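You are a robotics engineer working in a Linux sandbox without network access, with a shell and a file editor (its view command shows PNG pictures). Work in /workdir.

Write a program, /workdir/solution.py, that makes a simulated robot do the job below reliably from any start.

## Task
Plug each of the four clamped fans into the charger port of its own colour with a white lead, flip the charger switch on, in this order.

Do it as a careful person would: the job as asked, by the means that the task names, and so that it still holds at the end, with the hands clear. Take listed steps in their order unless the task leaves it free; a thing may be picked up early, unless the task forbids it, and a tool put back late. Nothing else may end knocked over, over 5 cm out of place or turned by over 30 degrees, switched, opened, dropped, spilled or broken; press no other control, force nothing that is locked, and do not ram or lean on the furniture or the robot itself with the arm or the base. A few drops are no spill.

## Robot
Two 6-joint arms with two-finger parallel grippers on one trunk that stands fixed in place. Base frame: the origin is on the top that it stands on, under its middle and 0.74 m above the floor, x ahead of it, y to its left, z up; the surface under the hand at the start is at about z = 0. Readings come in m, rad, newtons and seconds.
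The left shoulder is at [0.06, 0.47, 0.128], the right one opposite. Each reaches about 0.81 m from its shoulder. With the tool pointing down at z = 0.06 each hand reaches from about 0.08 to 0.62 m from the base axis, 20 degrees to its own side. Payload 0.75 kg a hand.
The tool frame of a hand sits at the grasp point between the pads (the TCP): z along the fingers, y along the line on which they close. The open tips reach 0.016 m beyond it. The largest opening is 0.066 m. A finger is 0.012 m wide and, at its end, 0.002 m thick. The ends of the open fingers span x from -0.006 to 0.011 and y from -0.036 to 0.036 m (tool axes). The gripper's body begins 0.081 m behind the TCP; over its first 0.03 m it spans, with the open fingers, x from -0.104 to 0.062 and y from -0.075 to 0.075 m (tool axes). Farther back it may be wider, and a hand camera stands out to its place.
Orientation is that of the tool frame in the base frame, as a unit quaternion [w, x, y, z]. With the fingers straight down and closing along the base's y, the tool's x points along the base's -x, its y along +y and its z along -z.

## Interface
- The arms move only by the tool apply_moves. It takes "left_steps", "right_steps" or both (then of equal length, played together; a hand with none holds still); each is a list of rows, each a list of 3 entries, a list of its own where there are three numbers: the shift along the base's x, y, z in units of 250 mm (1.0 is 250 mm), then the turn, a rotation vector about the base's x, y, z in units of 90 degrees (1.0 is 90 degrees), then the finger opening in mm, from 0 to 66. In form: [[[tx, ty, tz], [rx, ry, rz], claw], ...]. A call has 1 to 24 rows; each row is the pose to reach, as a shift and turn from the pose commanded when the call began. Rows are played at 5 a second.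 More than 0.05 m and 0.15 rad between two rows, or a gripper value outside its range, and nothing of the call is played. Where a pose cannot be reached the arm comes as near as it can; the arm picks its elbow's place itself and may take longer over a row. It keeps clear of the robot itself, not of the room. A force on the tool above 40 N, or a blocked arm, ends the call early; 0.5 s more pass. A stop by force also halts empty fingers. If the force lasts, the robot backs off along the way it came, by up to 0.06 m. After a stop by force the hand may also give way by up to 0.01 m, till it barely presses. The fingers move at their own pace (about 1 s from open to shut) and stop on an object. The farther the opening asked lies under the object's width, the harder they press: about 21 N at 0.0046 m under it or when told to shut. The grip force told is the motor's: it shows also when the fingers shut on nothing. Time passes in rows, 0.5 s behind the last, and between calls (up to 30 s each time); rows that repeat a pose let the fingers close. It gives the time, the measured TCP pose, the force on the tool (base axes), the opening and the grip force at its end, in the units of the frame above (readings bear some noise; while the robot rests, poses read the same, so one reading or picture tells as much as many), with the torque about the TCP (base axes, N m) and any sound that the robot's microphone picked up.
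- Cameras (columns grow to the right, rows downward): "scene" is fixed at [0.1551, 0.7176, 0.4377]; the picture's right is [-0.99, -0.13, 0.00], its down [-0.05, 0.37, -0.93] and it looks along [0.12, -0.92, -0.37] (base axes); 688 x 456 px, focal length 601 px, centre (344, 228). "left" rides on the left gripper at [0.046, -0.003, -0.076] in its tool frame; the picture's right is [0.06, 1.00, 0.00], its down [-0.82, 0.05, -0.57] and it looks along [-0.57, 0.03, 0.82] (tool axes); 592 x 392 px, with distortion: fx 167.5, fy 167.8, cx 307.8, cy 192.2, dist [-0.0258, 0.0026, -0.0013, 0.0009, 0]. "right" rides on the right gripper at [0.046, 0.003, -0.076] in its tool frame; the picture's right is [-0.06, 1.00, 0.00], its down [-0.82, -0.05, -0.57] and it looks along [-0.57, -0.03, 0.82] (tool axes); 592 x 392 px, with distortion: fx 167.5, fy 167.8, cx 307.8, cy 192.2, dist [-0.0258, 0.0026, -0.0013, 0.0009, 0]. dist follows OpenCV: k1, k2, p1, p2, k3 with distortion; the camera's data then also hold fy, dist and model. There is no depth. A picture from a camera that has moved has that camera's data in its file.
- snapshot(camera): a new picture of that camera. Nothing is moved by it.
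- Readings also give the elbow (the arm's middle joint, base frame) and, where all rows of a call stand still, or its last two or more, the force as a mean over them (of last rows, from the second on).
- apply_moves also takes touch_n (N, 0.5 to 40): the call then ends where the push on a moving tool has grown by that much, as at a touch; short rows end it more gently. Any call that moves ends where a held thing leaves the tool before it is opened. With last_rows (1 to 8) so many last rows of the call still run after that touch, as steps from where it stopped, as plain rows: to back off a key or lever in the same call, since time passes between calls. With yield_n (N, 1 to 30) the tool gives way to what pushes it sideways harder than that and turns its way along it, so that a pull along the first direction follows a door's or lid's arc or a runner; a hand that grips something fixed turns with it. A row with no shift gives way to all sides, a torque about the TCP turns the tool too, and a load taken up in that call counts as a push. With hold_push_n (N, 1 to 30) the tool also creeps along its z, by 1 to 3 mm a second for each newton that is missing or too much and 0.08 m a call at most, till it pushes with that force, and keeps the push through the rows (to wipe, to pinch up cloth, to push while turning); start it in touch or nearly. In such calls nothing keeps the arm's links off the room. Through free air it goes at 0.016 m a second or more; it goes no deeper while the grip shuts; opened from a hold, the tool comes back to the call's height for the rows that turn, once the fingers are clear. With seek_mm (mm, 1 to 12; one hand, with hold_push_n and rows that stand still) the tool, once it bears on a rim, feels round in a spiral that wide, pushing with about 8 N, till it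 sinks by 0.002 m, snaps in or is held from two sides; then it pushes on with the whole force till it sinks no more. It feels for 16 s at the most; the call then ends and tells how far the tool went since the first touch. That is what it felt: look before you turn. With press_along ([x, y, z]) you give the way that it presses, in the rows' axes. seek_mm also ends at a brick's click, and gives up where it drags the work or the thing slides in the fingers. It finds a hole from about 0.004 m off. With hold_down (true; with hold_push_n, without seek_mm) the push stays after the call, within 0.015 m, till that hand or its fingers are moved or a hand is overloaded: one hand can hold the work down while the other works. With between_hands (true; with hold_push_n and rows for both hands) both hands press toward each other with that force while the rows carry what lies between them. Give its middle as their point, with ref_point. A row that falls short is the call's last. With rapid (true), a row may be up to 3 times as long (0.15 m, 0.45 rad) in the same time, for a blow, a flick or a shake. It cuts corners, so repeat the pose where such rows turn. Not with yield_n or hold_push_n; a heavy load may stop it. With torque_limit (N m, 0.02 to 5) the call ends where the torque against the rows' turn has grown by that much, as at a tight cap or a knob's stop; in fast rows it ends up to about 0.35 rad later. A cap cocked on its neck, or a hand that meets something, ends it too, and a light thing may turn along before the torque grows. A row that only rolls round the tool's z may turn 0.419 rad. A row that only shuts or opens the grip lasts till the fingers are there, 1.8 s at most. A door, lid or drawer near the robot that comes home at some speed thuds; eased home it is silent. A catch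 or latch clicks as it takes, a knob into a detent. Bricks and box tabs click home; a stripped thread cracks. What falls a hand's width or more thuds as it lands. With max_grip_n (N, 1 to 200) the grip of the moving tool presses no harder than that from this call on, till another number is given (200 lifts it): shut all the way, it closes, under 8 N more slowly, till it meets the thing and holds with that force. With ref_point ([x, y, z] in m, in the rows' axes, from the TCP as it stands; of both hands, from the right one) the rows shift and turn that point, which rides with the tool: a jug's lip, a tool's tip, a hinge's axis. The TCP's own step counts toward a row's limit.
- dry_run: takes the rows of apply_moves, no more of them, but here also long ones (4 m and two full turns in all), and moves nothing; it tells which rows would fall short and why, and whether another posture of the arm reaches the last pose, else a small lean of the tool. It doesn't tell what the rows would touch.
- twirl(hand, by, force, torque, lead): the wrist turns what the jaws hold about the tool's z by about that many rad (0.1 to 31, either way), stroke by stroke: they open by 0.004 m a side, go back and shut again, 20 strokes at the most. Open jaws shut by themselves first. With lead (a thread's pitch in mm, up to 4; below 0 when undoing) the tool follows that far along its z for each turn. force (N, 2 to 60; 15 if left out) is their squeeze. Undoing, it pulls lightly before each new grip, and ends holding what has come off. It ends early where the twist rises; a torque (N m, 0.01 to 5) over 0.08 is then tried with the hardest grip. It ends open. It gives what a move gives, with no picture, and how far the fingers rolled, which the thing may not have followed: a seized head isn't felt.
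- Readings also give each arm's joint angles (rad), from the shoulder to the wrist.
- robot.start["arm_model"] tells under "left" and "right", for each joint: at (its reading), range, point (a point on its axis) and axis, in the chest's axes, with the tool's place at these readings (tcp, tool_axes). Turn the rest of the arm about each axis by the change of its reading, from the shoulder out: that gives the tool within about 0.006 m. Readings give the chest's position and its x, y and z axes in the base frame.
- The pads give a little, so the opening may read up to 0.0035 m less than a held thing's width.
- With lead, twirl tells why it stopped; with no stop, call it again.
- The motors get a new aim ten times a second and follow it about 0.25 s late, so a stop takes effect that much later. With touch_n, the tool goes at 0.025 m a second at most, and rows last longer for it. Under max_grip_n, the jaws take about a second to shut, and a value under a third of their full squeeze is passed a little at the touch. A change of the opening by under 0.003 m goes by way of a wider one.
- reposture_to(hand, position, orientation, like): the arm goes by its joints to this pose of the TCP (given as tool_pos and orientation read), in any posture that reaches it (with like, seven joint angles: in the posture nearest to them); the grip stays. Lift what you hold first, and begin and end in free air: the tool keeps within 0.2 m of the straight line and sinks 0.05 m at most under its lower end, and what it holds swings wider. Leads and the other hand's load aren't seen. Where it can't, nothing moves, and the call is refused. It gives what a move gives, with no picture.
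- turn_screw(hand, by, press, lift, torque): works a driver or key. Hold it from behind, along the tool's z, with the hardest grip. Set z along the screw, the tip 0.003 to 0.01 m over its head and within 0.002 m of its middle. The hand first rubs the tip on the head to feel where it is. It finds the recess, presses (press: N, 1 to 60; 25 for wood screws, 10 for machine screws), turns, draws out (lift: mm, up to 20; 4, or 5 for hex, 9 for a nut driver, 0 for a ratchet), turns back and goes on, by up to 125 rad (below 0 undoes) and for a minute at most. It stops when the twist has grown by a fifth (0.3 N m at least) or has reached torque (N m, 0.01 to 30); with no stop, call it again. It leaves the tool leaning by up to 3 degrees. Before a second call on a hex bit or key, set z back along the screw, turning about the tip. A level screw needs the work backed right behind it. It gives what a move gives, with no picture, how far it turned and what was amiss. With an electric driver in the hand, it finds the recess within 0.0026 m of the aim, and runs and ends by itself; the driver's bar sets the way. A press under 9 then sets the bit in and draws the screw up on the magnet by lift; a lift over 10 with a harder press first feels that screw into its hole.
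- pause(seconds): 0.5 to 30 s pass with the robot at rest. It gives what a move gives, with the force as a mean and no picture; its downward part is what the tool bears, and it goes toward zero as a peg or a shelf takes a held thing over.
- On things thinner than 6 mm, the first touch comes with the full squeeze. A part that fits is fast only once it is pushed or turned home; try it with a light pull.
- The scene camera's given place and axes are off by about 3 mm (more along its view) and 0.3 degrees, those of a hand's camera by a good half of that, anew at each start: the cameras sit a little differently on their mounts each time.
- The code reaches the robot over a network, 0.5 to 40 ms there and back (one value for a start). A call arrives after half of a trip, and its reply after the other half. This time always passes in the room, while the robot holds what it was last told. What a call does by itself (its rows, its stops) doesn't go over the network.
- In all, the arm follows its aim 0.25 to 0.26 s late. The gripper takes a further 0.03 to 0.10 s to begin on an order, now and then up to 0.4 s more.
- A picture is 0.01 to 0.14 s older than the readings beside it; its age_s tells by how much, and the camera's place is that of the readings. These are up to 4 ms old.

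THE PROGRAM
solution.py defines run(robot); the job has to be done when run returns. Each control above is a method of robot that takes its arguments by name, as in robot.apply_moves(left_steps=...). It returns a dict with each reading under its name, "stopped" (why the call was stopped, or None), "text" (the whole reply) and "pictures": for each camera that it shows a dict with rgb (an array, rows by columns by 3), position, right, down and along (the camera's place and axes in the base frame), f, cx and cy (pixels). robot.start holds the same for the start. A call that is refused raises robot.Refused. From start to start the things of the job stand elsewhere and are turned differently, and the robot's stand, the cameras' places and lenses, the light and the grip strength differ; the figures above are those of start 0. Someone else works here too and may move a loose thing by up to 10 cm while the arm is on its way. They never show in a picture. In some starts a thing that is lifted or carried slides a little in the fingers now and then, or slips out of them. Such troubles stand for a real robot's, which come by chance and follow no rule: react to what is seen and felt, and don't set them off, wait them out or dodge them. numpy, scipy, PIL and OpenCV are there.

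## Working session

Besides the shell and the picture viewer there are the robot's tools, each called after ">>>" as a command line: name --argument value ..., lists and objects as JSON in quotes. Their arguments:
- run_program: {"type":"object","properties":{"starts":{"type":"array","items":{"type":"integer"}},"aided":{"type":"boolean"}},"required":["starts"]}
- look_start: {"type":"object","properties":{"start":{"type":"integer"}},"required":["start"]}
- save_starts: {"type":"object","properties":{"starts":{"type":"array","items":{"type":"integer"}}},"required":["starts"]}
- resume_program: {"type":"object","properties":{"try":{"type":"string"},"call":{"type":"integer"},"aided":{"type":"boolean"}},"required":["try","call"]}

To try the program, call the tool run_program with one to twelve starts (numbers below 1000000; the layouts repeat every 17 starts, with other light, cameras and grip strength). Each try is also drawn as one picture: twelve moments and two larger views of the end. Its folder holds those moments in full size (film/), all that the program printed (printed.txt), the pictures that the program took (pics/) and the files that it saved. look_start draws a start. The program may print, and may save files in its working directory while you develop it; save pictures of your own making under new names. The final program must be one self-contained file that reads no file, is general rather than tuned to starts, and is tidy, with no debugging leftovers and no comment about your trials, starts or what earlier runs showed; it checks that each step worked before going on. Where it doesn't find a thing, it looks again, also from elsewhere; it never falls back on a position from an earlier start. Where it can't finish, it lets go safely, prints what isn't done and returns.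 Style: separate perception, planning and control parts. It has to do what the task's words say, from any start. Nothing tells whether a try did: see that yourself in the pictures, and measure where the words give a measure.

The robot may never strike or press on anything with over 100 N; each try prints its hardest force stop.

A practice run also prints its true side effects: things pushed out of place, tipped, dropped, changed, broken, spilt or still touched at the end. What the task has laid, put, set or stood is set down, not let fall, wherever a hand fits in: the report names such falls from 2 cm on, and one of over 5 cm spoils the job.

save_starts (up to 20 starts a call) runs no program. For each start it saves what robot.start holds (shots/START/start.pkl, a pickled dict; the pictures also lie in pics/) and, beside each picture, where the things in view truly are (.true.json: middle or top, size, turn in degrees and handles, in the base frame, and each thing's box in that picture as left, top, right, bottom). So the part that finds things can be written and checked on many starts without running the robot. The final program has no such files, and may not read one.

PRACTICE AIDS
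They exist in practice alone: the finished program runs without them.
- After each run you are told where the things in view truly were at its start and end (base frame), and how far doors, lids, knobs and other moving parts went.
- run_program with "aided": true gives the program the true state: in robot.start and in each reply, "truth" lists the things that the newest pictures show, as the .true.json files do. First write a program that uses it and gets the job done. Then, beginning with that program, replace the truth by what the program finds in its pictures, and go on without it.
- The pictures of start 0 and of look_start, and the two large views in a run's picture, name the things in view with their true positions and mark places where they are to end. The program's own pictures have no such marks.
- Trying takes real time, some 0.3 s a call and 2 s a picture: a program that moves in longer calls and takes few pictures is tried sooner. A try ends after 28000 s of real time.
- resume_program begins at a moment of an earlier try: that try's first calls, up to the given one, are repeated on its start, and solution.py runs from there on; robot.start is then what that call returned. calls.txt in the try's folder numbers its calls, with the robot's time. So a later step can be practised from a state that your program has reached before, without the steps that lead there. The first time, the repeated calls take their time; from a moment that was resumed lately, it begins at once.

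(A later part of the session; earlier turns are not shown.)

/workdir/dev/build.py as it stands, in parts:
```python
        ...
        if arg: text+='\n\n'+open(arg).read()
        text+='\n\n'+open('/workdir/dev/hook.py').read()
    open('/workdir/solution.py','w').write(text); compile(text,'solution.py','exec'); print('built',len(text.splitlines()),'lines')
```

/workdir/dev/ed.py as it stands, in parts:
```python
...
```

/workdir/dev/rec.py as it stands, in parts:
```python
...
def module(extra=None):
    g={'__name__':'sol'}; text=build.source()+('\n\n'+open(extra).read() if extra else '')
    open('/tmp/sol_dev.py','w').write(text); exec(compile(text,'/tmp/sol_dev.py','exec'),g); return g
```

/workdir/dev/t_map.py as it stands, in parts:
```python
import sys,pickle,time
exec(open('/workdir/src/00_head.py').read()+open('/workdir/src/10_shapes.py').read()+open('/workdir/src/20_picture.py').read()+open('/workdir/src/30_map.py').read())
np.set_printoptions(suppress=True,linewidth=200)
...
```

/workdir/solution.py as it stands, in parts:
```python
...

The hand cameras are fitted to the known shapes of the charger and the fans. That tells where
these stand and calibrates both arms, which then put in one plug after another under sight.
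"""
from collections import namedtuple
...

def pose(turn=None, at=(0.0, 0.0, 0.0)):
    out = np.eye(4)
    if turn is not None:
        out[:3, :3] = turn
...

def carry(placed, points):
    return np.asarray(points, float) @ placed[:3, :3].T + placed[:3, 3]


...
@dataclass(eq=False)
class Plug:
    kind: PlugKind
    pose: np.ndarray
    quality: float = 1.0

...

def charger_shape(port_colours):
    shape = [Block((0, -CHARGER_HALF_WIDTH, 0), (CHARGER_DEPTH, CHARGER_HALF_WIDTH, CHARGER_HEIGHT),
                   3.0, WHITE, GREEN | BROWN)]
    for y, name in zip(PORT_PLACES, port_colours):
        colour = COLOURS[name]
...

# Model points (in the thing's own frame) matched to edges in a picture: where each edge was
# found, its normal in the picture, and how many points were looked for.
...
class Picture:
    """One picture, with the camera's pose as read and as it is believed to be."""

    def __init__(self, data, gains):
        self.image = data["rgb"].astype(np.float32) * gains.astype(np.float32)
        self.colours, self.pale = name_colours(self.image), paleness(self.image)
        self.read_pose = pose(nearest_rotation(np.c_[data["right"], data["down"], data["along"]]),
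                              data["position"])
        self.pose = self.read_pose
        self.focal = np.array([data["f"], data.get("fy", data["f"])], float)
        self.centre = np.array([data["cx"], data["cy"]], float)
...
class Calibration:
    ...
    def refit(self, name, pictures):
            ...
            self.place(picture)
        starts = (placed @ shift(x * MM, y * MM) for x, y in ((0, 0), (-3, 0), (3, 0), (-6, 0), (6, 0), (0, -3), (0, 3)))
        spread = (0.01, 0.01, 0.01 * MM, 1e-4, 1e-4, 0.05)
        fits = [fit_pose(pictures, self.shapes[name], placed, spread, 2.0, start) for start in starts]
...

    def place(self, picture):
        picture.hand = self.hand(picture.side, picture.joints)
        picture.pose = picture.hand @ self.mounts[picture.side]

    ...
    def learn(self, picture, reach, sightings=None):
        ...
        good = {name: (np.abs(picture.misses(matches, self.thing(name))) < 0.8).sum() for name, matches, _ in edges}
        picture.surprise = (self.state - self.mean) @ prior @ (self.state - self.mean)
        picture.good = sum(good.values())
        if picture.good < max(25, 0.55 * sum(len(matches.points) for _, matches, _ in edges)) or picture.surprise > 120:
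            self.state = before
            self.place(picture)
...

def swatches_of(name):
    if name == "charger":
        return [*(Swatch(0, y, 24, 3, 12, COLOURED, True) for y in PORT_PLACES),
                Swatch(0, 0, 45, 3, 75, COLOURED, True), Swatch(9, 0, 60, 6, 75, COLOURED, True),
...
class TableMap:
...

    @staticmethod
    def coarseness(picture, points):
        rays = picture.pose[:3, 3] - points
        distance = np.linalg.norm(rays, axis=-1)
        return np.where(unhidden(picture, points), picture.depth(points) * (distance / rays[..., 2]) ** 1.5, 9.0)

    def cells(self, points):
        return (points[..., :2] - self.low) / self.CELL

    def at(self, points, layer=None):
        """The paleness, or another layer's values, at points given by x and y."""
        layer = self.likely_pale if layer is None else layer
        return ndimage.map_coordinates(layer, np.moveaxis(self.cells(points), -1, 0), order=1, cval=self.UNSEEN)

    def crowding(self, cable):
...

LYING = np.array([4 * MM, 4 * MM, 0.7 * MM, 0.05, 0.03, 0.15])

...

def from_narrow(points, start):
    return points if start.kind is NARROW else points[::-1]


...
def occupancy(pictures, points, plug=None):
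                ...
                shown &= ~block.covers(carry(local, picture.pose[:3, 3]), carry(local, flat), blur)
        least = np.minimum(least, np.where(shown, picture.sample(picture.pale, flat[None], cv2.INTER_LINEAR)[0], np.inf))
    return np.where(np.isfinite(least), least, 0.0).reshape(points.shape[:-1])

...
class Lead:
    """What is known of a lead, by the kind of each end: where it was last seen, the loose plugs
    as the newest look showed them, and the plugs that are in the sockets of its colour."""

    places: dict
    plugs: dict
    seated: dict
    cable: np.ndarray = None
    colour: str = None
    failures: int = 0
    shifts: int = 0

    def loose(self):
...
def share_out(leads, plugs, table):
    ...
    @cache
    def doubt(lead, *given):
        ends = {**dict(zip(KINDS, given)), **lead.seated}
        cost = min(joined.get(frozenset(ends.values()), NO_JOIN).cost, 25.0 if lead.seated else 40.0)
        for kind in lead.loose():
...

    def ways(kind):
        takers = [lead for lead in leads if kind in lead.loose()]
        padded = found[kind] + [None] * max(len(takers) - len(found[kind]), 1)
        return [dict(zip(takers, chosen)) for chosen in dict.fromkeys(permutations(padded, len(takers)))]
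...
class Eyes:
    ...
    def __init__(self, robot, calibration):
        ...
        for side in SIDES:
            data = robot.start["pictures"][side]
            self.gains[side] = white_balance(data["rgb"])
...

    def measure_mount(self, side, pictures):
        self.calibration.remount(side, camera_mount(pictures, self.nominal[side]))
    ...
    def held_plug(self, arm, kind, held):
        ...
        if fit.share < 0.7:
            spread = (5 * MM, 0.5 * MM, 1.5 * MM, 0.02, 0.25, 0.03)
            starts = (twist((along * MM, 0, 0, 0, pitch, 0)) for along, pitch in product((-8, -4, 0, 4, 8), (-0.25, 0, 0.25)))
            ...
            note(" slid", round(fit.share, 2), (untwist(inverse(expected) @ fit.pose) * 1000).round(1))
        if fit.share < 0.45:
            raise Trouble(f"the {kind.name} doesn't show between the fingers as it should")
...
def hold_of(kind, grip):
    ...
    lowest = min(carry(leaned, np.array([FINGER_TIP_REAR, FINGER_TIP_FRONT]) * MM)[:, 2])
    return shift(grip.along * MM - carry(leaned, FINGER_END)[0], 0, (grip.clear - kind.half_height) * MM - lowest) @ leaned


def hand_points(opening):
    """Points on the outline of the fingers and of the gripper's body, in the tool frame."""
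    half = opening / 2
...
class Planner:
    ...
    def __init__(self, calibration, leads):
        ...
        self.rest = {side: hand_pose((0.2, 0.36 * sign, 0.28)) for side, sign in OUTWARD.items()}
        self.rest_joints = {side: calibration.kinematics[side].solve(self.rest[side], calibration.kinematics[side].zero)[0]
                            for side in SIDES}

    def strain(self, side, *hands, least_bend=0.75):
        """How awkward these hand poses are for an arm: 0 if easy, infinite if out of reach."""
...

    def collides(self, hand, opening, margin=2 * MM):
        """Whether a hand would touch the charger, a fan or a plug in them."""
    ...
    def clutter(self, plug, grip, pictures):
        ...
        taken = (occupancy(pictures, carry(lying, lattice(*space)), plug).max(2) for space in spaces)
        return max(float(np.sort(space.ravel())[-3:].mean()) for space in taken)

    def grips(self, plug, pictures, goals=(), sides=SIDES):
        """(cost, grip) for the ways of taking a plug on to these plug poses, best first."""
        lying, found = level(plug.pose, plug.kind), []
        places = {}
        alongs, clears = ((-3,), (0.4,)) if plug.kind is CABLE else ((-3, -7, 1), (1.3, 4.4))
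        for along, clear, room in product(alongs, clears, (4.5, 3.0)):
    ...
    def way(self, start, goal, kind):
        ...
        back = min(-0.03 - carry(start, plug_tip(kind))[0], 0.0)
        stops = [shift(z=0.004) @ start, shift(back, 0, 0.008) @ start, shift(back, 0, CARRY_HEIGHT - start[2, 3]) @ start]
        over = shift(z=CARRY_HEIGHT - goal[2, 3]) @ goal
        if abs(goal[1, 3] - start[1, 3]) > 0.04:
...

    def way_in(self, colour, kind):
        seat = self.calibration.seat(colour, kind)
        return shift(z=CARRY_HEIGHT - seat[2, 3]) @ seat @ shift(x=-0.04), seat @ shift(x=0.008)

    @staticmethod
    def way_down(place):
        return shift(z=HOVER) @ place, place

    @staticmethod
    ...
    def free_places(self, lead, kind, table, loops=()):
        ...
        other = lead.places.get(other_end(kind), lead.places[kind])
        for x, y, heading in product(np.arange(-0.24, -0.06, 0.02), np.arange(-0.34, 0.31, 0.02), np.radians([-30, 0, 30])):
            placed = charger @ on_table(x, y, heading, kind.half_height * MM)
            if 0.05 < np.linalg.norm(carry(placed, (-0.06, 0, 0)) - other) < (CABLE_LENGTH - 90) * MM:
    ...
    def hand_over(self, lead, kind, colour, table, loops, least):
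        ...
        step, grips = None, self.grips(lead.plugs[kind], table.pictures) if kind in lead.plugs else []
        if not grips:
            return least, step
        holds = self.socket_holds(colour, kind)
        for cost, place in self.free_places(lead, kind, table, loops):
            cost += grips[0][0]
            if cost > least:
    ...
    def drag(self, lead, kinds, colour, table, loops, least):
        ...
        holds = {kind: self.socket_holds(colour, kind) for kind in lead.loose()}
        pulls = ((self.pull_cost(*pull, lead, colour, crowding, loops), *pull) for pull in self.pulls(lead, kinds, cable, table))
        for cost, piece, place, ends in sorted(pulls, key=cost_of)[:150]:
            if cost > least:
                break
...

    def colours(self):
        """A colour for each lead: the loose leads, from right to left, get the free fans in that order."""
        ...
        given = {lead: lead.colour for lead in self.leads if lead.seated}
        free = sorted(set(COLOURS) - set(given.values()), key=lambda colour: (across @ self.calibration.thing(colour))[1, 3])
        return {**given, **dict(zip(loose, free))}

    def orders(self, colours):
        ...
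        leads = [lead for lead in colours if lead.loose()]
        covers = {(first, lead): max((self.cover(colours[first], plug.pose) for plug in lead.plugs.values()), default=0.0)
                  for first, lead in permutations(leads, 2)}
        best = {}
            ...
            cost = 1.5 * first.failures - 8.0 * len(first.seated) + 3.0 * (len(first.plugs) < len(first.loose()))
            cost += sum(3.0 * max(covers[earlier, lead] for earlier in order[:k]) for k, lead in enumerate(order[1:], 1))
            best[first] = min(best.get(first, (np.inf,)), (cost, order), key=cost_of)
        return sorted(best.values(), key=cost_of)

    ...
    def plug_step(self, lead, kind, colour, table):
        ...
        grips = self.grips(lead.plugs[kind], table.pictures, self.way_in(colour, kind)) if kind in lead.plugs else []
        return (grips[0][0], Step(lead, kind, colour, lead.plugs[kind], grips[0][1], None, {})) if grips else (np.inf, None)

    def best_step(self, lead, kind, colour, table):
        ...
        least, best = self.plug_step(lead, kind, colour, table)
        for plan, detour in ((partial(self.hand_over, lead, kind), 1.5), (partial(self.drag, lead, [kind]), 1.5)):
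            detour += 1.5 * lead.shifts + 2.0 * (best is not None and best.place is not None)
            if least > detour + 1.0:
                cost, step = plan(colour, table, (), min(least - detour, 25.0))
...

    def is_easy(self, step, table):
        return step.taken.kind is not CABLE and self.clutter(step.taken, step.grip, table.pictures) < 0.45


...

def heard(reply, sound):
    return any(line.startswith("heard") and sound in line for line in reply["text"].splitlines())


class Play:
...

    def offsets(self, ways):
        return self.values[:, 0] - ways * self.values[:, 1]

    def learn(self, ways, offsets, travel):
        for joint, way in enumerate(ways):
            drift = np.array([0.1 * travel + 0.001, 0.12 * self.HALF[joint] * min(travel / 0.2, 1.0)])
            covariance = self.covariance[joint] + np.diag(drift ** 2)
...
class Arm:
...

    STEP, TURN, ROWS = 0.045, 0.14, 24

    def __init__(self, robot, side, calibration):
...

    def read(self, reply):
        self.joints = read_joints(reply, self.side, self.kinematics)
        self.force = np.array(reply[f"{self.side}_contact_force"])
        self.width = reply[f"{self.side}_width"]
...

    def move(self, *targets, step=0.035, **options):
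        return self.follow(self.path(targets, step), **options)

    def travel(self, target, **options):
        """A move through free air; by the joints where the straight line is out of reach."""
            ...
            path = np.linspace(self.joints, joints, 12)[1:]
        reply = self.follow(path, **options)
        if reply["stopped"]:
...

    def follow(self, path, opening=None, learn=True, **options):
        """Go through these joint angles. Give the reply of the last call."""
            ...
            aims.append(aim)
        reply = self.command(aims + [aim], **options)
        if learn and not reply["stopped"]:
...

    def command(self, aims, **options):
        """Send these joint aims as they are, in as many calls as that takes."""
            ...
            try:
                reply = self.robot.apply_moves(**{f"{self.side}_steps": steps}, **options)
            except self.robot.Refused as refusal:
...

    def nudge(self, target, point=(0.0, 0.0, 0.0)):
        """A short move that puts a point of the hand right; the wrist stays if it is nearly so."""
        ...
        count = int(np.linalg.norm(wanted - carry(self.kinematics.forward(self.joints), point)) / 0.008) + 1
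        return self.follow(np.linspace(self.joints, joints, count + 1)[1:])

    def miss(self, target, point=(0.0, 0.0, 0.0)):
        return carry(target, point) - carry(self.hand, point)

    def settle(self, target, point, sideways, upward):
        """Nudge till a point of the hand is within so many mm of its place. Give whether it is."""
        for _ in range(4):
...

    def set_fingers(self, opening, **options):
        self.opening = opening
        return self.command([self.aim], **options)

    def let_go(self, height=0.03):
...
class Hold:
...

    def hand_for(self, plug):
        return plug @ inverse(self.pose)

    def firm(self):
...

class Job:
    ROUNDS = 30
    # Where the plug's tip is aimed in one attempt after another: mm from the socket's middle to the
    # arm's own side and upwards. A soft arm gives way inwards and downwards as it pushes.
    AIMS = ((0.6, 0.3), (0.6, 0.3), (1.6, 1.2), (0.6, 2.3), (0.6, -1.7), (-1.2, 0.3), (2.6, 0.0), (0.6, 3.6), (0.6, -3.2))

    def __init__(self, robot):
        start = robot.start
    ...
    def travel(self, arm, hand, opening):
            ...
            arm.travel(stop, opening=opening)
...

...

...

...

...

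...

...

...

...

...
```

```bash
cd /workdir; export OMP_NUM_THREADS=1 OPENBLAS_NUM_THREADS=1
cat > /tmp/tidy1.py <<'EOF'
import sys; sys.path.insert(0,'/workdir/dev')
from ed import edit

edit('00_head',
('''The hand cameras are fitted to the known shapes of the charger and the fans. That tells where
these stand and calibrates both arms, which then put in one plug after another under sight.
"""''',
'''Perception fits the shapes of the charger, the fans and the plugs to the hand cameras' pictures,
which also calibrates both arms, and traces the cables to tell which plugs belong together.
Planning picks the next plug and its grip, or a drag that frees a lead. Control carries that out,
checking each step by sight, sound and grip width. Lengths are in metres unless said to be in mm.
"""'''),
('''def pose(turn=None, at=(0.0, 0.0, 0.0)):
    out''','''def pose(turn=None, at=(0.0, 0.0, 0.0)):
    """The 4 x 4 matrix of a rotation matrix and a position."""
    out'''),
('''def carry(placed, points):
''','''def carry(placed, points):
    """Points given in the frame of a pose, in the frame that the pose is given in."""
'''),
)

edit('10_shapes',
('''class Plug:
    kind''','''class Plug:
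    """A plug, or a piece of cable, at a pose, and how well it fits the pictures there."""

    kind'''),
('''def charger_shape(port_colours):''','''def charger_shape(ports):'''),
('''zip(PORT_PLACES, port_colours)''','''zip(PORT_PLACES, ports)'''),
)

edit('20_picture',
('''    """One picture, with the camera's pose as read and as it is believed to be."""

    def __init__(self, data, gains):
''','''    """A hand camera's picture, with the camera's pose as read and as it is believed to be.

    It also keeps the arm's side, finger opening, joint readings and believed hand pose.
    """

    def __init__(self, data, gains, side, opening):
        self.side, self.opening, self.joints, self.hand = side, opening, None, None
'''),
('''        self.read_pose = pose(nearest_rotation(np.c_[data["right"], data["down"], data["along"]]),
                              data["position"])
        self.pose = self.read_pose
''','''        self.pose = self.read_pose = camera_pose(data)
'''),
('''# Model points (in''','''def camera_pose(data):
    return pose(nearest_rotation(np.c_[data["right"], data["down"], data["along"]]), data["position"])


# Model points (in'''),
)

edit('30_map',
('''        starts = (placed @ shift(x * MM, y * MM) for x, y in ((0, 0), (-3, 0), (3, 0), (-6, 0), (6, 0), (0, -3), (0, 3)))
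''','''        offsets = np.array([(0, 0), (-3, 0), (3, 0), (-6, 0), (6, 0), (0, -3), (0, 3)]) * MM
        starts = (placed @ shift(*offset) for offset in offsets)
'''),
('''    def place(self, picture):
''','''    def place(self, picture):
        """Set a picture's pose from the state."""
'''),
('''        picture.surprise = (self.state - self.mean) @ prior @ (self.state - self.mean)
        picture.good = sum(good.values())
        if picture.good < max(25, 0.55 * sum(len(matches.points) for _, matches, _ in edges)) or picture.surprise > 120:
''','''        found = sum(len(matches.points) for _, matches, _ in edges)
        surprise = (self.state - self.mean) @ prior @ (self.state - self.mean)
        if sum(good.values()) < max(25, 0.55 * found) or surprise > 120:
'''),
('''def swatches_of(name):
''','''def swatches_of(name):
    """The swatches by which the charger, or the fan of this colour, is told from other things."""
'''),
)

edit('40_table',
('''    def coarseness(picture, points):
''','''    def coarseness(picture, points):
        """How coarsely a picture shows points on the table; from 1 on it is of no use for them."""
'''),
('''    def cells(self, points):
''','''    def cells(self, points):
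        """The map's row and column, with fractions, at points given by x and y."""
'''),
('''LYING = np.array(''','''# The doubt in the pose of a plug on the table, in its own axes.
LYING = np.array('''),
('''def from_narrow(points, start):
''','''def from_narrow(points, start):
    """Points of a cable that was followed from this plug, in their order from the narrow plug on."""
'''),
('''        least = np.minimum(least, np.where(shown, picture.sample(picture.pale, flat[None], cv2.INTER_LINEAR)[0], np.inf))
''','''        pale = picture.sample(picture.pale, flat[None], cv2.INTER_LINEAR)[0]
        least = np.minimum(least, np.where(shown, pale, np.inf))
'''),
('''    """What is known of a lead, by the kind of each end: where it was last seen, the loose plugs
    as the newest look showed them, and the plugs that are in the sockets of its colour."""

    places: dict
    plugs: dict
    seated: dict
    cable: np.ndarray = None
    colour: str = None
    failures: int = 0
    shifts: int = 0
''','''    """What is known of a lead; the three dicts go by the kind of plug."""

    places: dict                # where each end was last seen or put
    plugs: dict                 # the loose plugs, as the newest look showed them
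    seated: dict                # the plugs that are in the sockets of its colour
    cable: np.ndarray = None    # points along the cable, if it could be traced from end to end
    colour: str = None
    failures: int = 0           # how many steps with it have failed
    shifts: int = 0             # how often it has been moved since any plug was last put in
'''),
('''    def doubt(lead, *given):
''','''    def doubt(lead, *given):
        """What speaks against these being the narrow and the wide plug of a lead."""
'''),
('''    def ways(kind):
''','''    def ways(kind):
        """All ways of giving the plugs of one kind, or none, to the leads that lack one."""
'''),
)

edit('60_eyes',
(('''            data = robot.start["pictures"][side]''','''    def measure_mount('''),
'''            data, kinematics = robot.start["pictures"][side], calibration.kinematics[side]
            tool = kinematics.forward(read_joints(robot.start, side, kinematics))
            self.gains[side] = white_balance(data["rgb"])
            self.nominal[side] = calibration.mounts[side] = inverse(tool) @ camera_pose(data)

    def take(self, arm):
        """A new picture; its camera's pose also gives the arm's joints more exactly than their readings."""
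        data = self.robot.snapshot(camera=arm.side)["pictures"][arm.side]
        picture = Picture(data, self.gains[arm.side], arm.side, arm.width)
        tool = picture.read_pose @ inverse(self.nominal[arm.side])
        arm.joints = picture.joints = arm.kinematics.solve(tool, arm.joints)[0]
        self.calibration.place(picture)
        return picture

    def look(self, arm):
        """A new picture, with its pose put right by what it shows of the charger and the fans."""
        picture = self.take(arm)
        self.calibration.learn(picture, 4.0)
        return picture

    def search(self, arm):
        """A picture in which the charger and the fans are first sought by their colours, and whether any were found."""
        picture = self.take(arm)
        sightings = spot_rig(picture, self.calibration)
        return picture, bool(sightings) and self.calibration.learn(picture, 9.0, sightings)

'''),
(('''            spread = (5 * MM, 0.5 * MM''','''        if fit.share < 0.45'''),
'''            fit = self.slid_plug(picture, shape, expected, fit)
'''),
('''    @staticmethod
    def seated_plug(''','''    @staticmethod
    def slid_plug(picture, shape, expected, plain):
        """The best of a plain fit and those of a plug that has slid or tipped between the fingers."""
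        def merit(fit):
            change = np.abs(untwist(inverse(expected) @ fit.pose))
            return fit.share - 0.05 * (fit is not plain) - change @ (20, 0, 20, 0, 0.5, 0)

        spread = (5 * MM, 0.5 * MM, 1.5 * MM, 0.02, 0.25, 0.03)
        starts = (expected @ twist((along * MM, 0, 0, 0, pitch, 0))
                  for along, pitch in product((-8, -4, 0, 4, 8), (-0.25, 0, 0.25)))
        return max([plain, *(fit_pose([picture], shape, expected, spread, 4.0, start) for start in starts)], key=merit)

    @staticmethod
    def seated_plug('''),
)

edit('65_plan',
('''    return shift(grip.along * MM - carry(leaned, FINGER_END)[0], 0, (grip.clear - kind.half_height) * MM - lowest) @ leaned
''','''    along = grip.along * MM - carry(leaned, FINGER_END)[0]
    return shift(along, 0, (grip.clear - kind.half_height) * MM - lowest) @ leaned
'''),
('''    """Points on the outline of the fingers and of the gripper's body, in the tool frame."""''',
 '''    """Points on the outline of the gripper's body and of its fingers, so many mm apart, in the tool frame."""'''),
('''        self.rest_joints = {side: calibration.kinematics[side].solve(self.rest[side], calibration.kinematics[side].zero)[0]
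                            for side in SIDES}
''','''        self.rest_joints = {side: kinematics.solve(self.rest[side], kinematics.zero)[0]
                            for side, kinematics in calibration.kinematics.items()}
'''),
('''    def strain(self, side''','''    # ---- reach and views

    def strain(self, side'''),
('''    def collides(self''','''    # ---- keeping clear of things

    def collides(self'''),
('''        return max(float(np.sort(space.ravel())[-3:].mean()) for space in taken)

    def grips''','''        return max(float(np.sort(space.ravel())[-3:].mean()) for space in taken)

    # ---- grips and ways

    def grips'''),
('''        lying, found = level(plug.pose, plug.kind), []
        places = {}
''','''        lying, places, found = level(plug.pose, plug.kind), {}, []
'''),
('''        stops = [shift(z=0.004) @ start, shift(back, 0, 0.008) @ start, shift(back, 0, CARRY_HEIGHT - start[2, 3]) @ start]
''','''        stops = [shift(x, 0, z) @ start for x, z in ((0.0, 0.004), (back, 0.008), (back, CARRY_HEIGHT - start[2, 3]))]
'''),
('''    def way_in(self, colour, kind):
''','''    def way_in(self, colour, kind):
        """The first and the last pose that a hand has to give a plug at its socket."""
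'''),
('''    def way_down(place):
''','''    def way_down(place):
        """The first and the last pose that a hand has to give a plug at a place on the table."""
'''),
('''    @staticmethod
    def litter(''','''    # ---- moving a lead on the table

    @staticmethod
    def litter('''),
('''        for x, y, heading in product(np.arange(-0.24, -0.06, 0.02), np.arange(-0.34, 0.31, 0.02), np.radians([-30, 0, 30])):
''','''        xs, ys = np.arange(-0.24, -0.06, 0.02), np.arange(-0.34, 0.31, 0.02)
        for x, y, heading in product(xs, ys, np.radians([-30, 0, 30])):
'''),
('''        pulls = ((self.pull_cost(*pull, lead, colour, crowding, loops), *pull) for pull in self.pulls(lead, kinds, cable, table))
''','''        pulls = ((self.pull_cost(*pull, lead, colour, crowding, loops), *pull)
                 for pull in self.pulls(lead, kinds, cable, table))
'''),
('''    def colours(self):''','''    # ---- the order of the work

    def colours(self):'''),
('''        free = sorted(set(COLOURS) - set(given.values()), key=lambda colour: (across @ self.calibration.thing(colour))[1, 3])
''','''        free = sorted(set(COLOURS) - set(given.values()),
                      key=lambda colour: (across @ self.calibration.thing(colour))[1, 3])
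'''),
('''        covers = {(first, lead): max((self.cover(colours[first], plug.pose) for plug in lead.plugs.values()), default=0.0)
''','''        covers = {(first, lead): max([0.0, *(self.cover(colours[first], plug.pose) for plug in lead.plugs.values())])
'''),
('''            cost += sum(3.0 * max(covers[earlier, lead] for earlier in order[:k]) for k, lead in enumerate(order[1:], 1))
''','''            cost += sum(3.0 * max(covers[earlier, lead] for earlier in order[:k])
                        for k, lead in enumerate(order[1:], 1))
'''),
('''        return (grips[0][0], Step(lead, kind, colour, lead.plugs[kind], grips[0][1], None, {})) if grips else (np.inf, None)
''','''        if not grips:
            return np.inf, None
        cost, grip = grips[0]
        return cost, Step(lead, kind, colour, lead.plugs[kind], grip, None, {})
'''),
('''        for plan, detour in ((partial(self.hand_over, lead, kind), 1.5), (partial(self.drag, lead, [kind]), 1.5)):
            detour += 1.5 * lead.shifts + 2.0 * (best is not None and best.place is not None)
''','''        for plan in (partial(self.hand_over, lead, kind), partial(self.drag, lead, [kind])):
            detour = 1.5 + 1.5 * lead.shifts + 2.0 * (best is not None and best.place is not None)
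'''),
('''    def is_easy(self, step, table):
''','''    def is_easy(self, step, table):
        """Whether a step takes a plug that has room for the fingers."""
'''),
)

edit('70_arm',
('''def heard(reply, sound):
''','''def heard(reply, sound):
    """Whether the microphone picked up this sound during a call."""
'''),
('''    def offsets(self, ways):
''','''    def offsets(self, ways):
        """How far the joints rest off their commands after moving in these ways (-1, 0 or 1)."""
'''),
('''    def learn(self, ways, offsets, travel):
''','''    def learn(self, ways, offsets, travel):
        """Take in the offsets that were read after a move of so many rad."""
'''),
('''    def read(self, reply):
''','''    def read(self, reply):
        """Keep a reply's readings. A pop is the sound of a plug that leaves its socket."""
'''),
('''    def move(self, *targets, step=0.035, **options):
''','''    def move(self, *targets, step=0.035, **options):
        """Go along straight lines through the targets, by `step` a row."""
'''),
(('''        """Nudge till a point''','''    def set_fingers'''),
'''        """Nudge till a point of the hand is within so many mm of its place, or the hand bears on something."""
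        first_force = self.force[2]
        for _ in range(4):
            self.nudge(target, point)
            miss = self.miss(target, point) / MM
            there = abs(miss @ target[:3, 1]) < sideways and abs(miss[2]) < upward and np.linalg.norm(miss) < upward + 2
            if there or self.force[2] - first_force > self.BEARING:
                return

'''),
('''    STEP, TURN, ROWS = 0.045, 0.14, 24
''','''    STEP, TURN, ROWS = 0.045, 0.14, 24      # the most that a row shifts and turns, and the rows of a call
    BEARING = 10.0                          # a rise of the upward force (N) that friction doesn't explain
'''),
('''    def set_fingers(self, opening, **options):
        self.opening = opening
        return self.command([self.aim], **options)
''','''    def set_fingers(self, opening):
        self.opening = opening
        self.command([self.aim])
'''),
('''    def command(self, aims, **options):''','''    def command(self, aims):'''),
('''_steps": steps}, **options)''','''_steps": steps})'''),
('''    def follow(self, path, opening=None, learn=True, **options):''','''    def follow(self, path, opening=None, learn=True):'''),
('''self.command(aims + [aim], **options)''','''self.command(aims + [aim])'''),
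('''    def move(self, *targets, step=0.035, **options):''','''    def move(self, *targets, step, learn=True):'''),
('''self.follow(self.path(targets, step), **options)''','''self.follow(self.path(targets, step), learn=learn)'''),
('''    def travel(self, target, **options):''','''    def travel(self, target, opening):'''),
('''self.follow(path, **options)''','''self.follow(path, opening)'''),
('''        return self.follow(np.linspace(self.joints, joints, count + 1)[1:])''','''        self.follow(np.linspace(self.joints, joints, count + 1)[1:])'''),
('''    def nudge(self, target, point=(0.0, 0.0, 0.0)):''','''    def nudge(self, target, point):'''),
('''    def miss(self, target, point=(0.0, 0.0, 0.0)):
''','''    def miss(self, target, point):
        """The way that a point of the hand still has to go."""
'''),
('''    def hand_for(self, plug):
''','''    def hand_for(self, plug):
        """The hand's pose at which the plug has this pose."""
'''),
)

edit('80_job',
('''class Job:
    ROUNDS = 30
''','''class Job:
    """Looks, plans and acts in turn till the fans are connected, then switches the charger on."""

    ROUNDS = 30
'''),
('''    AIMS = ((0.6, 0.3), (0.6, 0.3), (1.6, 1.2), (0.6, 2.3), (0.6, -1.7), (-1.2, 0.3), (2.6, 0.0), (0.6, 3.6), (0.6, -3.2))
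''','''    AIMS = ((0.6, 0.3), (0.6, 0.3), (1.6, 1.2), (0.6, 2.3), (0.6, -1.7),
            (-1.2, 0.3), (2.6, 0.0), (0.6, 3.6), (0.6, -3.2))
'''),
('''arm.travel(stop, opening=opening)''','''arm.travel(stop, opening)'''),
('''                own = [self.eyes.search(self.go(side, hand))]
                if own[0].agreed and "charger" in calibration.confirmed:
''','''                first, found = self.eyes.search(self.go(side, hand))
                if found and "charger" in calibration.confirmed:
'''),
('''            own += [self.eyes.search(self.go(*view)) for view in self.planner.rig_views((0.2, 0.0), (side,))]
''','''            views = self.planner.rig_views((0.2, 0.0), (side,))
            own = [first] + [self.eyes.search(self.go(*view))[0] for view in views]
'''),
('''pictures.append(self.eyes.search(self.go(*view)))''','''pictures.append(self.eyes.search(self.go(*view))[0])'''),
('''    def take_views(self, views):
''','''    def take_views(self, views):
        """Pictures from these views, first those of the arm that is already at work."""
'''),
('''        return next(filter(None, (self.eyes.seated_plug(each, plug, slack) for each in chain([pictures], closer))), None)
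''','''        seen = (self.eyes.seated_plug(each, plug, slack) for each in chain([pictures], closer))
        return next(filter(None, seen), None)
'''),
('''    def carry_to(self, hold, goal):
''','''    def carry_to(self, hold, goal):
        """Carry the held plug to a pose, and feel that it is still there."""
'''),
('''    def lay_down(self, hold, place):
''','''    def lay_down(self, hold, place):
        """Set what is held down on the table, as it lay when it was taken."""
'''),
('''    def put_back(self, lead, hold, table):
''','''    def put_back(self, lead, hold, table):
        """Lay a held plug on a free place, or else where it came from."""
'''),
('''    def connect_fans(self):
''','''    def connect_fans(self):
        """Do one step after another till all of the plugs show in their sockets."""
'''),
('''    def switch_on(self):
''','''    def switch_on(self):
        """Find the rocker on the charger's top, press it and see that it is on."""
'''),
('''    def clear_hands(self):
''','''    def clear_hands(self):
        """Let go of anything held and bring both hands to rest, away from the work."""
'''),
('''def run(robot):
    job''','''def run(robot):
    """Do the job. Whatever ends it, the hands are cleared and what is left undone is told."""
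    job'''),
)
EOF
python3 /tmp/tidy1.py && awk 'length>120{print FILENAME":"FNR": "length": "$0}' src/*.py
cat > dev/lint.py <<'EOF'
"""crude lint: unused names"""
import ast,sys,collections
src=open('/workdir/solution.py').read(); t=ast.parse(src)
loads=collections.Counter(); 
for n in ast.walk(t):
    if isinstance(n,ast.Name) and isinstance(n.ctx,ast.Load): loads[n.id]+=1
    if isinstance(n,ast.Attribute) and isinstance(n.ctx,ast.Load): loads['.'+n.attr]+=1
for n in t.body:
    names=[]
    if isinstance(n,(ast.FunctionDef,ast.ClassDef)): names=[n.name]
    elif isinstance(n,ast.Assign): names=[m.id for x in n.targets for m in ast.walk(x) if isinstance(m,ast.Name)]
    elif isinstance(n,(ast.Import,ast.ImportFrom)): names=[a.asname or a.name for a in n.names]
    for k in names:
        if not loads[k]: print('unused global',k)
    if isinstance(n,ast.ClassDef):
        for m in n.body:
            ks=[m.name] if isinstance(m,ast.FunctionDef) else [q.id for x in getattr(m,'targets',[getattr(m,'target',None)] if isinstance(m,ast.AnnAssign) else []) for q in ast.walk(x) if isinstance(q,ast.Name)]
            for k in ks:
                if not k.startswith('__') and not loads['.'+k] and not loads[k]: print('unused member',n.name,k)
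for n in ast.walk(t):
    if isinstance(n,ast.Attribute) and isinstance(n.ctx,ast.Store) and not loads['.'+n.attr]: print('attr never read',n.attr,n.lineno)
    if isinstance(n,ast.FunctionDef):
        L={m.id for m in ast.walk(n) if isinstance(m,ast.Name) and isinstance(m.ctx,ast.Load)}
        S={m.id for m in ast.walk(n) if isinstance(m,ast.Name) and isinstance(m.ctx,ast.Store)}|{a.arg for a in n.args.args+n.args.kwonlyargs}
        for k in S-L-{'_','self'}: print('unused local',n.name,k,n.lineno)
print('long lines',[i+1 for i,l in enumerate(src.splitlines()) if len(l)>120],'trailing ws',[i+1 for i,l in enumerate(src.splitlines()) if l!=l.rstrip()])
EOF
python3 dev/build.py final; python3 dev/lint.py; grep -n -i -E "note|start ?[0-9]|trial|earlier run|debug|open\(|pickle" solution.py
```

```text
built 2242 lines
unused global from_quaternion
unused member Kinematics pivots
unused local edges eye 262
long lines [651, 1119, 1244, 1291, 1321, 1455, 1497, 1585, 1607, 1616, 1622, 1644, 1911, 2004] trailing ws []Traceback (most recent call last):
  File "/tmp/tidy1.py", line 57, in <module>
    edit('30_map',
    ~~~~^^^^^^^^^^
    ('''        starts = (placed @ shift(x * MM, y * MM) for x, y in ((0, 0), (-3, 0), (3, 0), (-6, 0), (6, 0), (0, -3), (0, 3)))
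    ^^^^^^^^^^^^^^^^^^^^^^^^^^^^^^^^^^^^^^^^^^^^^^^^^^^^^^^^^^^^^^^^^^^^^^^^^^^^^^^^^^^^^^^^^^^^^^^^^^^^^^^^^^^^^^^^^^^^^^^^^^^^^
    ...<17 lines>...
    '''),
    ^^^^^
    )
    ^
  File "/workdir/dev/ed.py", line 7, in edit
    assert s.count(a)==1,(name,a,s.count(a)); s=s.replace(a,b)
           ^^^^^^^^^^^^^
AssertionError: ('30_map', 'def swatches_of(name):\n', 0)
```

```bash
cd /workdir; export OMP_NUM_THREADS=1 OPENBLAS_NUM_THREADS=1
python3 - <<'EOF'
s=open('/tmp/tidy1.py').read()
head=s[:s.index("edit('00_head'")]
rest=s[s.index("edit('30_map'"):]
rest=rest.replace("""('''def swatches_of(name):
''',""",""")
edit('35_rig',
('''def swatches_of(name):
''',""")
open('/tmp/tidy2.py','w').write(head+rest)
EOF
python3 /tmp/tidy2.py && python3 - <<'EOF'
import sys; sys.path.insert(0,'/workdir/dev')
from ed import edit
edit('00_head',(('def from_quaternion','def shift('),''),(('    def pivots(self','    def solve('),''),
(('    def jacobian(self','    def solve('),'''    def jacobian(self, joints):
        """How the tool shifts and turns with each joint, and the tool's pose."""
        links = self._links(joints)
        tool = links[-1] @ self.tool
        axes = np.einsum("kij,kj->ki", links[:-1, :3, :3], self.axes)
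        pivots = np.einsum("kij,kj->ki", links[:-1, :3, :3], self.points) + links[:-1, :3, 3]
        return np.vstack([np.cross(axes, tool[:3, 3] - pivots).T, axes.T]), tool

'''))
EOF
python3 dev/build.py final; python3 dev/lint.py; grep -n -i -E "note|start ?[0-9]|trial|earlier run|debug|open\(|pickle" solution.py
```

```text
built 2291 lines
unused local edges eye 252
long lines [] trailing ws []
```

```bash
cd /workdir; export OMP_NUM_THREADS=1 OPENBLAS_NUM_THREADS=1
cat > dev/t_same.py <<'EOF'
"""does solution.py send the same commands as a recording?"""
import sys,numpy as np,time,io,contextlib
sys.path.insert(0,'/workdir/dev')
import rec
def flat(kw):
    out=[]
    for k,v in sorted(kw.items()):
        if k.endswith('_steps'): out+=[x for row in v for x in (*np.multiply(row[0],250),*np.multiply(row[1],90),row[2])]
    return np.array(out)
class R(rec.Replay):
    worst=0
    def __getattr__(s,name):
        f=rec.Replay.__getattr__(s,name)
        def call(**kw):
            r=f(**kw); k=s.rec[s.n][1]; a,b=flat(kw),flat(k)
            if sorted(kw)!=sorted(k) or len(a)!=len(b): raise rec.End(f'rows differ at {s.n}')
            if len(a): s.worst=max(s.worst,np.abs(a-b).max())
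            if s.worst>0.3: raise rec.End(f'values differ at {s.n}')
            return r
        return call
for run in sys.argv[1:]:
    g={'__name__':'sol'}; exec(compile(open('/workdir/solution.py').read(),'solution.py','exec'),g)
    r=R('/workdir/'+run); t=time.time(); out=io.StringIO()
    try:
        with contextlib.redirect_stdout(out): g['run'](r)
        end='ran to end'
    except rec.End as e: end=str(e)
    print(run,end,r.n,'of',len(r.rec)-1,'worst',round(r.worst,4),round(time.time()-t),'s',repr(out.getvalue()[-120:]),flush=True)
EOF
(python3 dev/t_same.py runs/019_start* > /tmp/same1.txt 2>&1 &) ; timeout 570 python3 dev/t_same.py runs/020_start* > /tmp/same2.txt 2>&1; cat /tmp/same1.txt /tmp/same2.txt
```

```text
runs/019_start102 ran to end 372 of 372 worst 0 82 s 'All four fans are connected and the charger is on.\n'
runs/019_start103 ran to end 417 of 417 worst 0 111 s 'All four fans are connected and the charger is on.\n'
runs/019_start104 ran to end 506 of 506 worst 0 193 s 'All four fans are connected and the charger is on.\n'
runs/019_start105 rows differ at 428 428 of 511 worst 0 160 s "Trying again: the fingers don't come down to the table\n"
runs/020_start111 ran to end 534 of 534 worst 0 172 s 'All four fans are connected and the charger is on.\n'
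runs/020_start112 ran to end 454 of 454 worst 0 145 s 'All four fans are connected and the charger is on.\n'
runs/020_start113 ran to end 427 of 427 worst 0 123 s 'All four fans are connected and the charger is on.\n'
```

```bash
cd /workdir; pkill -f t_same.py; cp -r src bak/src_021; cp solution.py bak/final_021.py; cat /tmp/same1.txt | tail -5; md5sum solution.py
```

```text
runs/019_start102 ran to end 372 of 372 worst 0 82 s 'All four fans are connected and the charger is on.\n'
runs/019_start103 ran to end 417 of 417 worst 0 111 s 'All four fans are connected and the charger is on.\n'
runs/019_start104 ran to end 506 of 506 worst 0 193 s 'All four fans are connected and the charger is on.\n'
runs/019_start105 rows differ at 428 428 of 511 worst 0 160 s "Trying again: the fingers don't come down to the table\n"
79521b069cb909de2a3249dad36b48d1  solution.py
```

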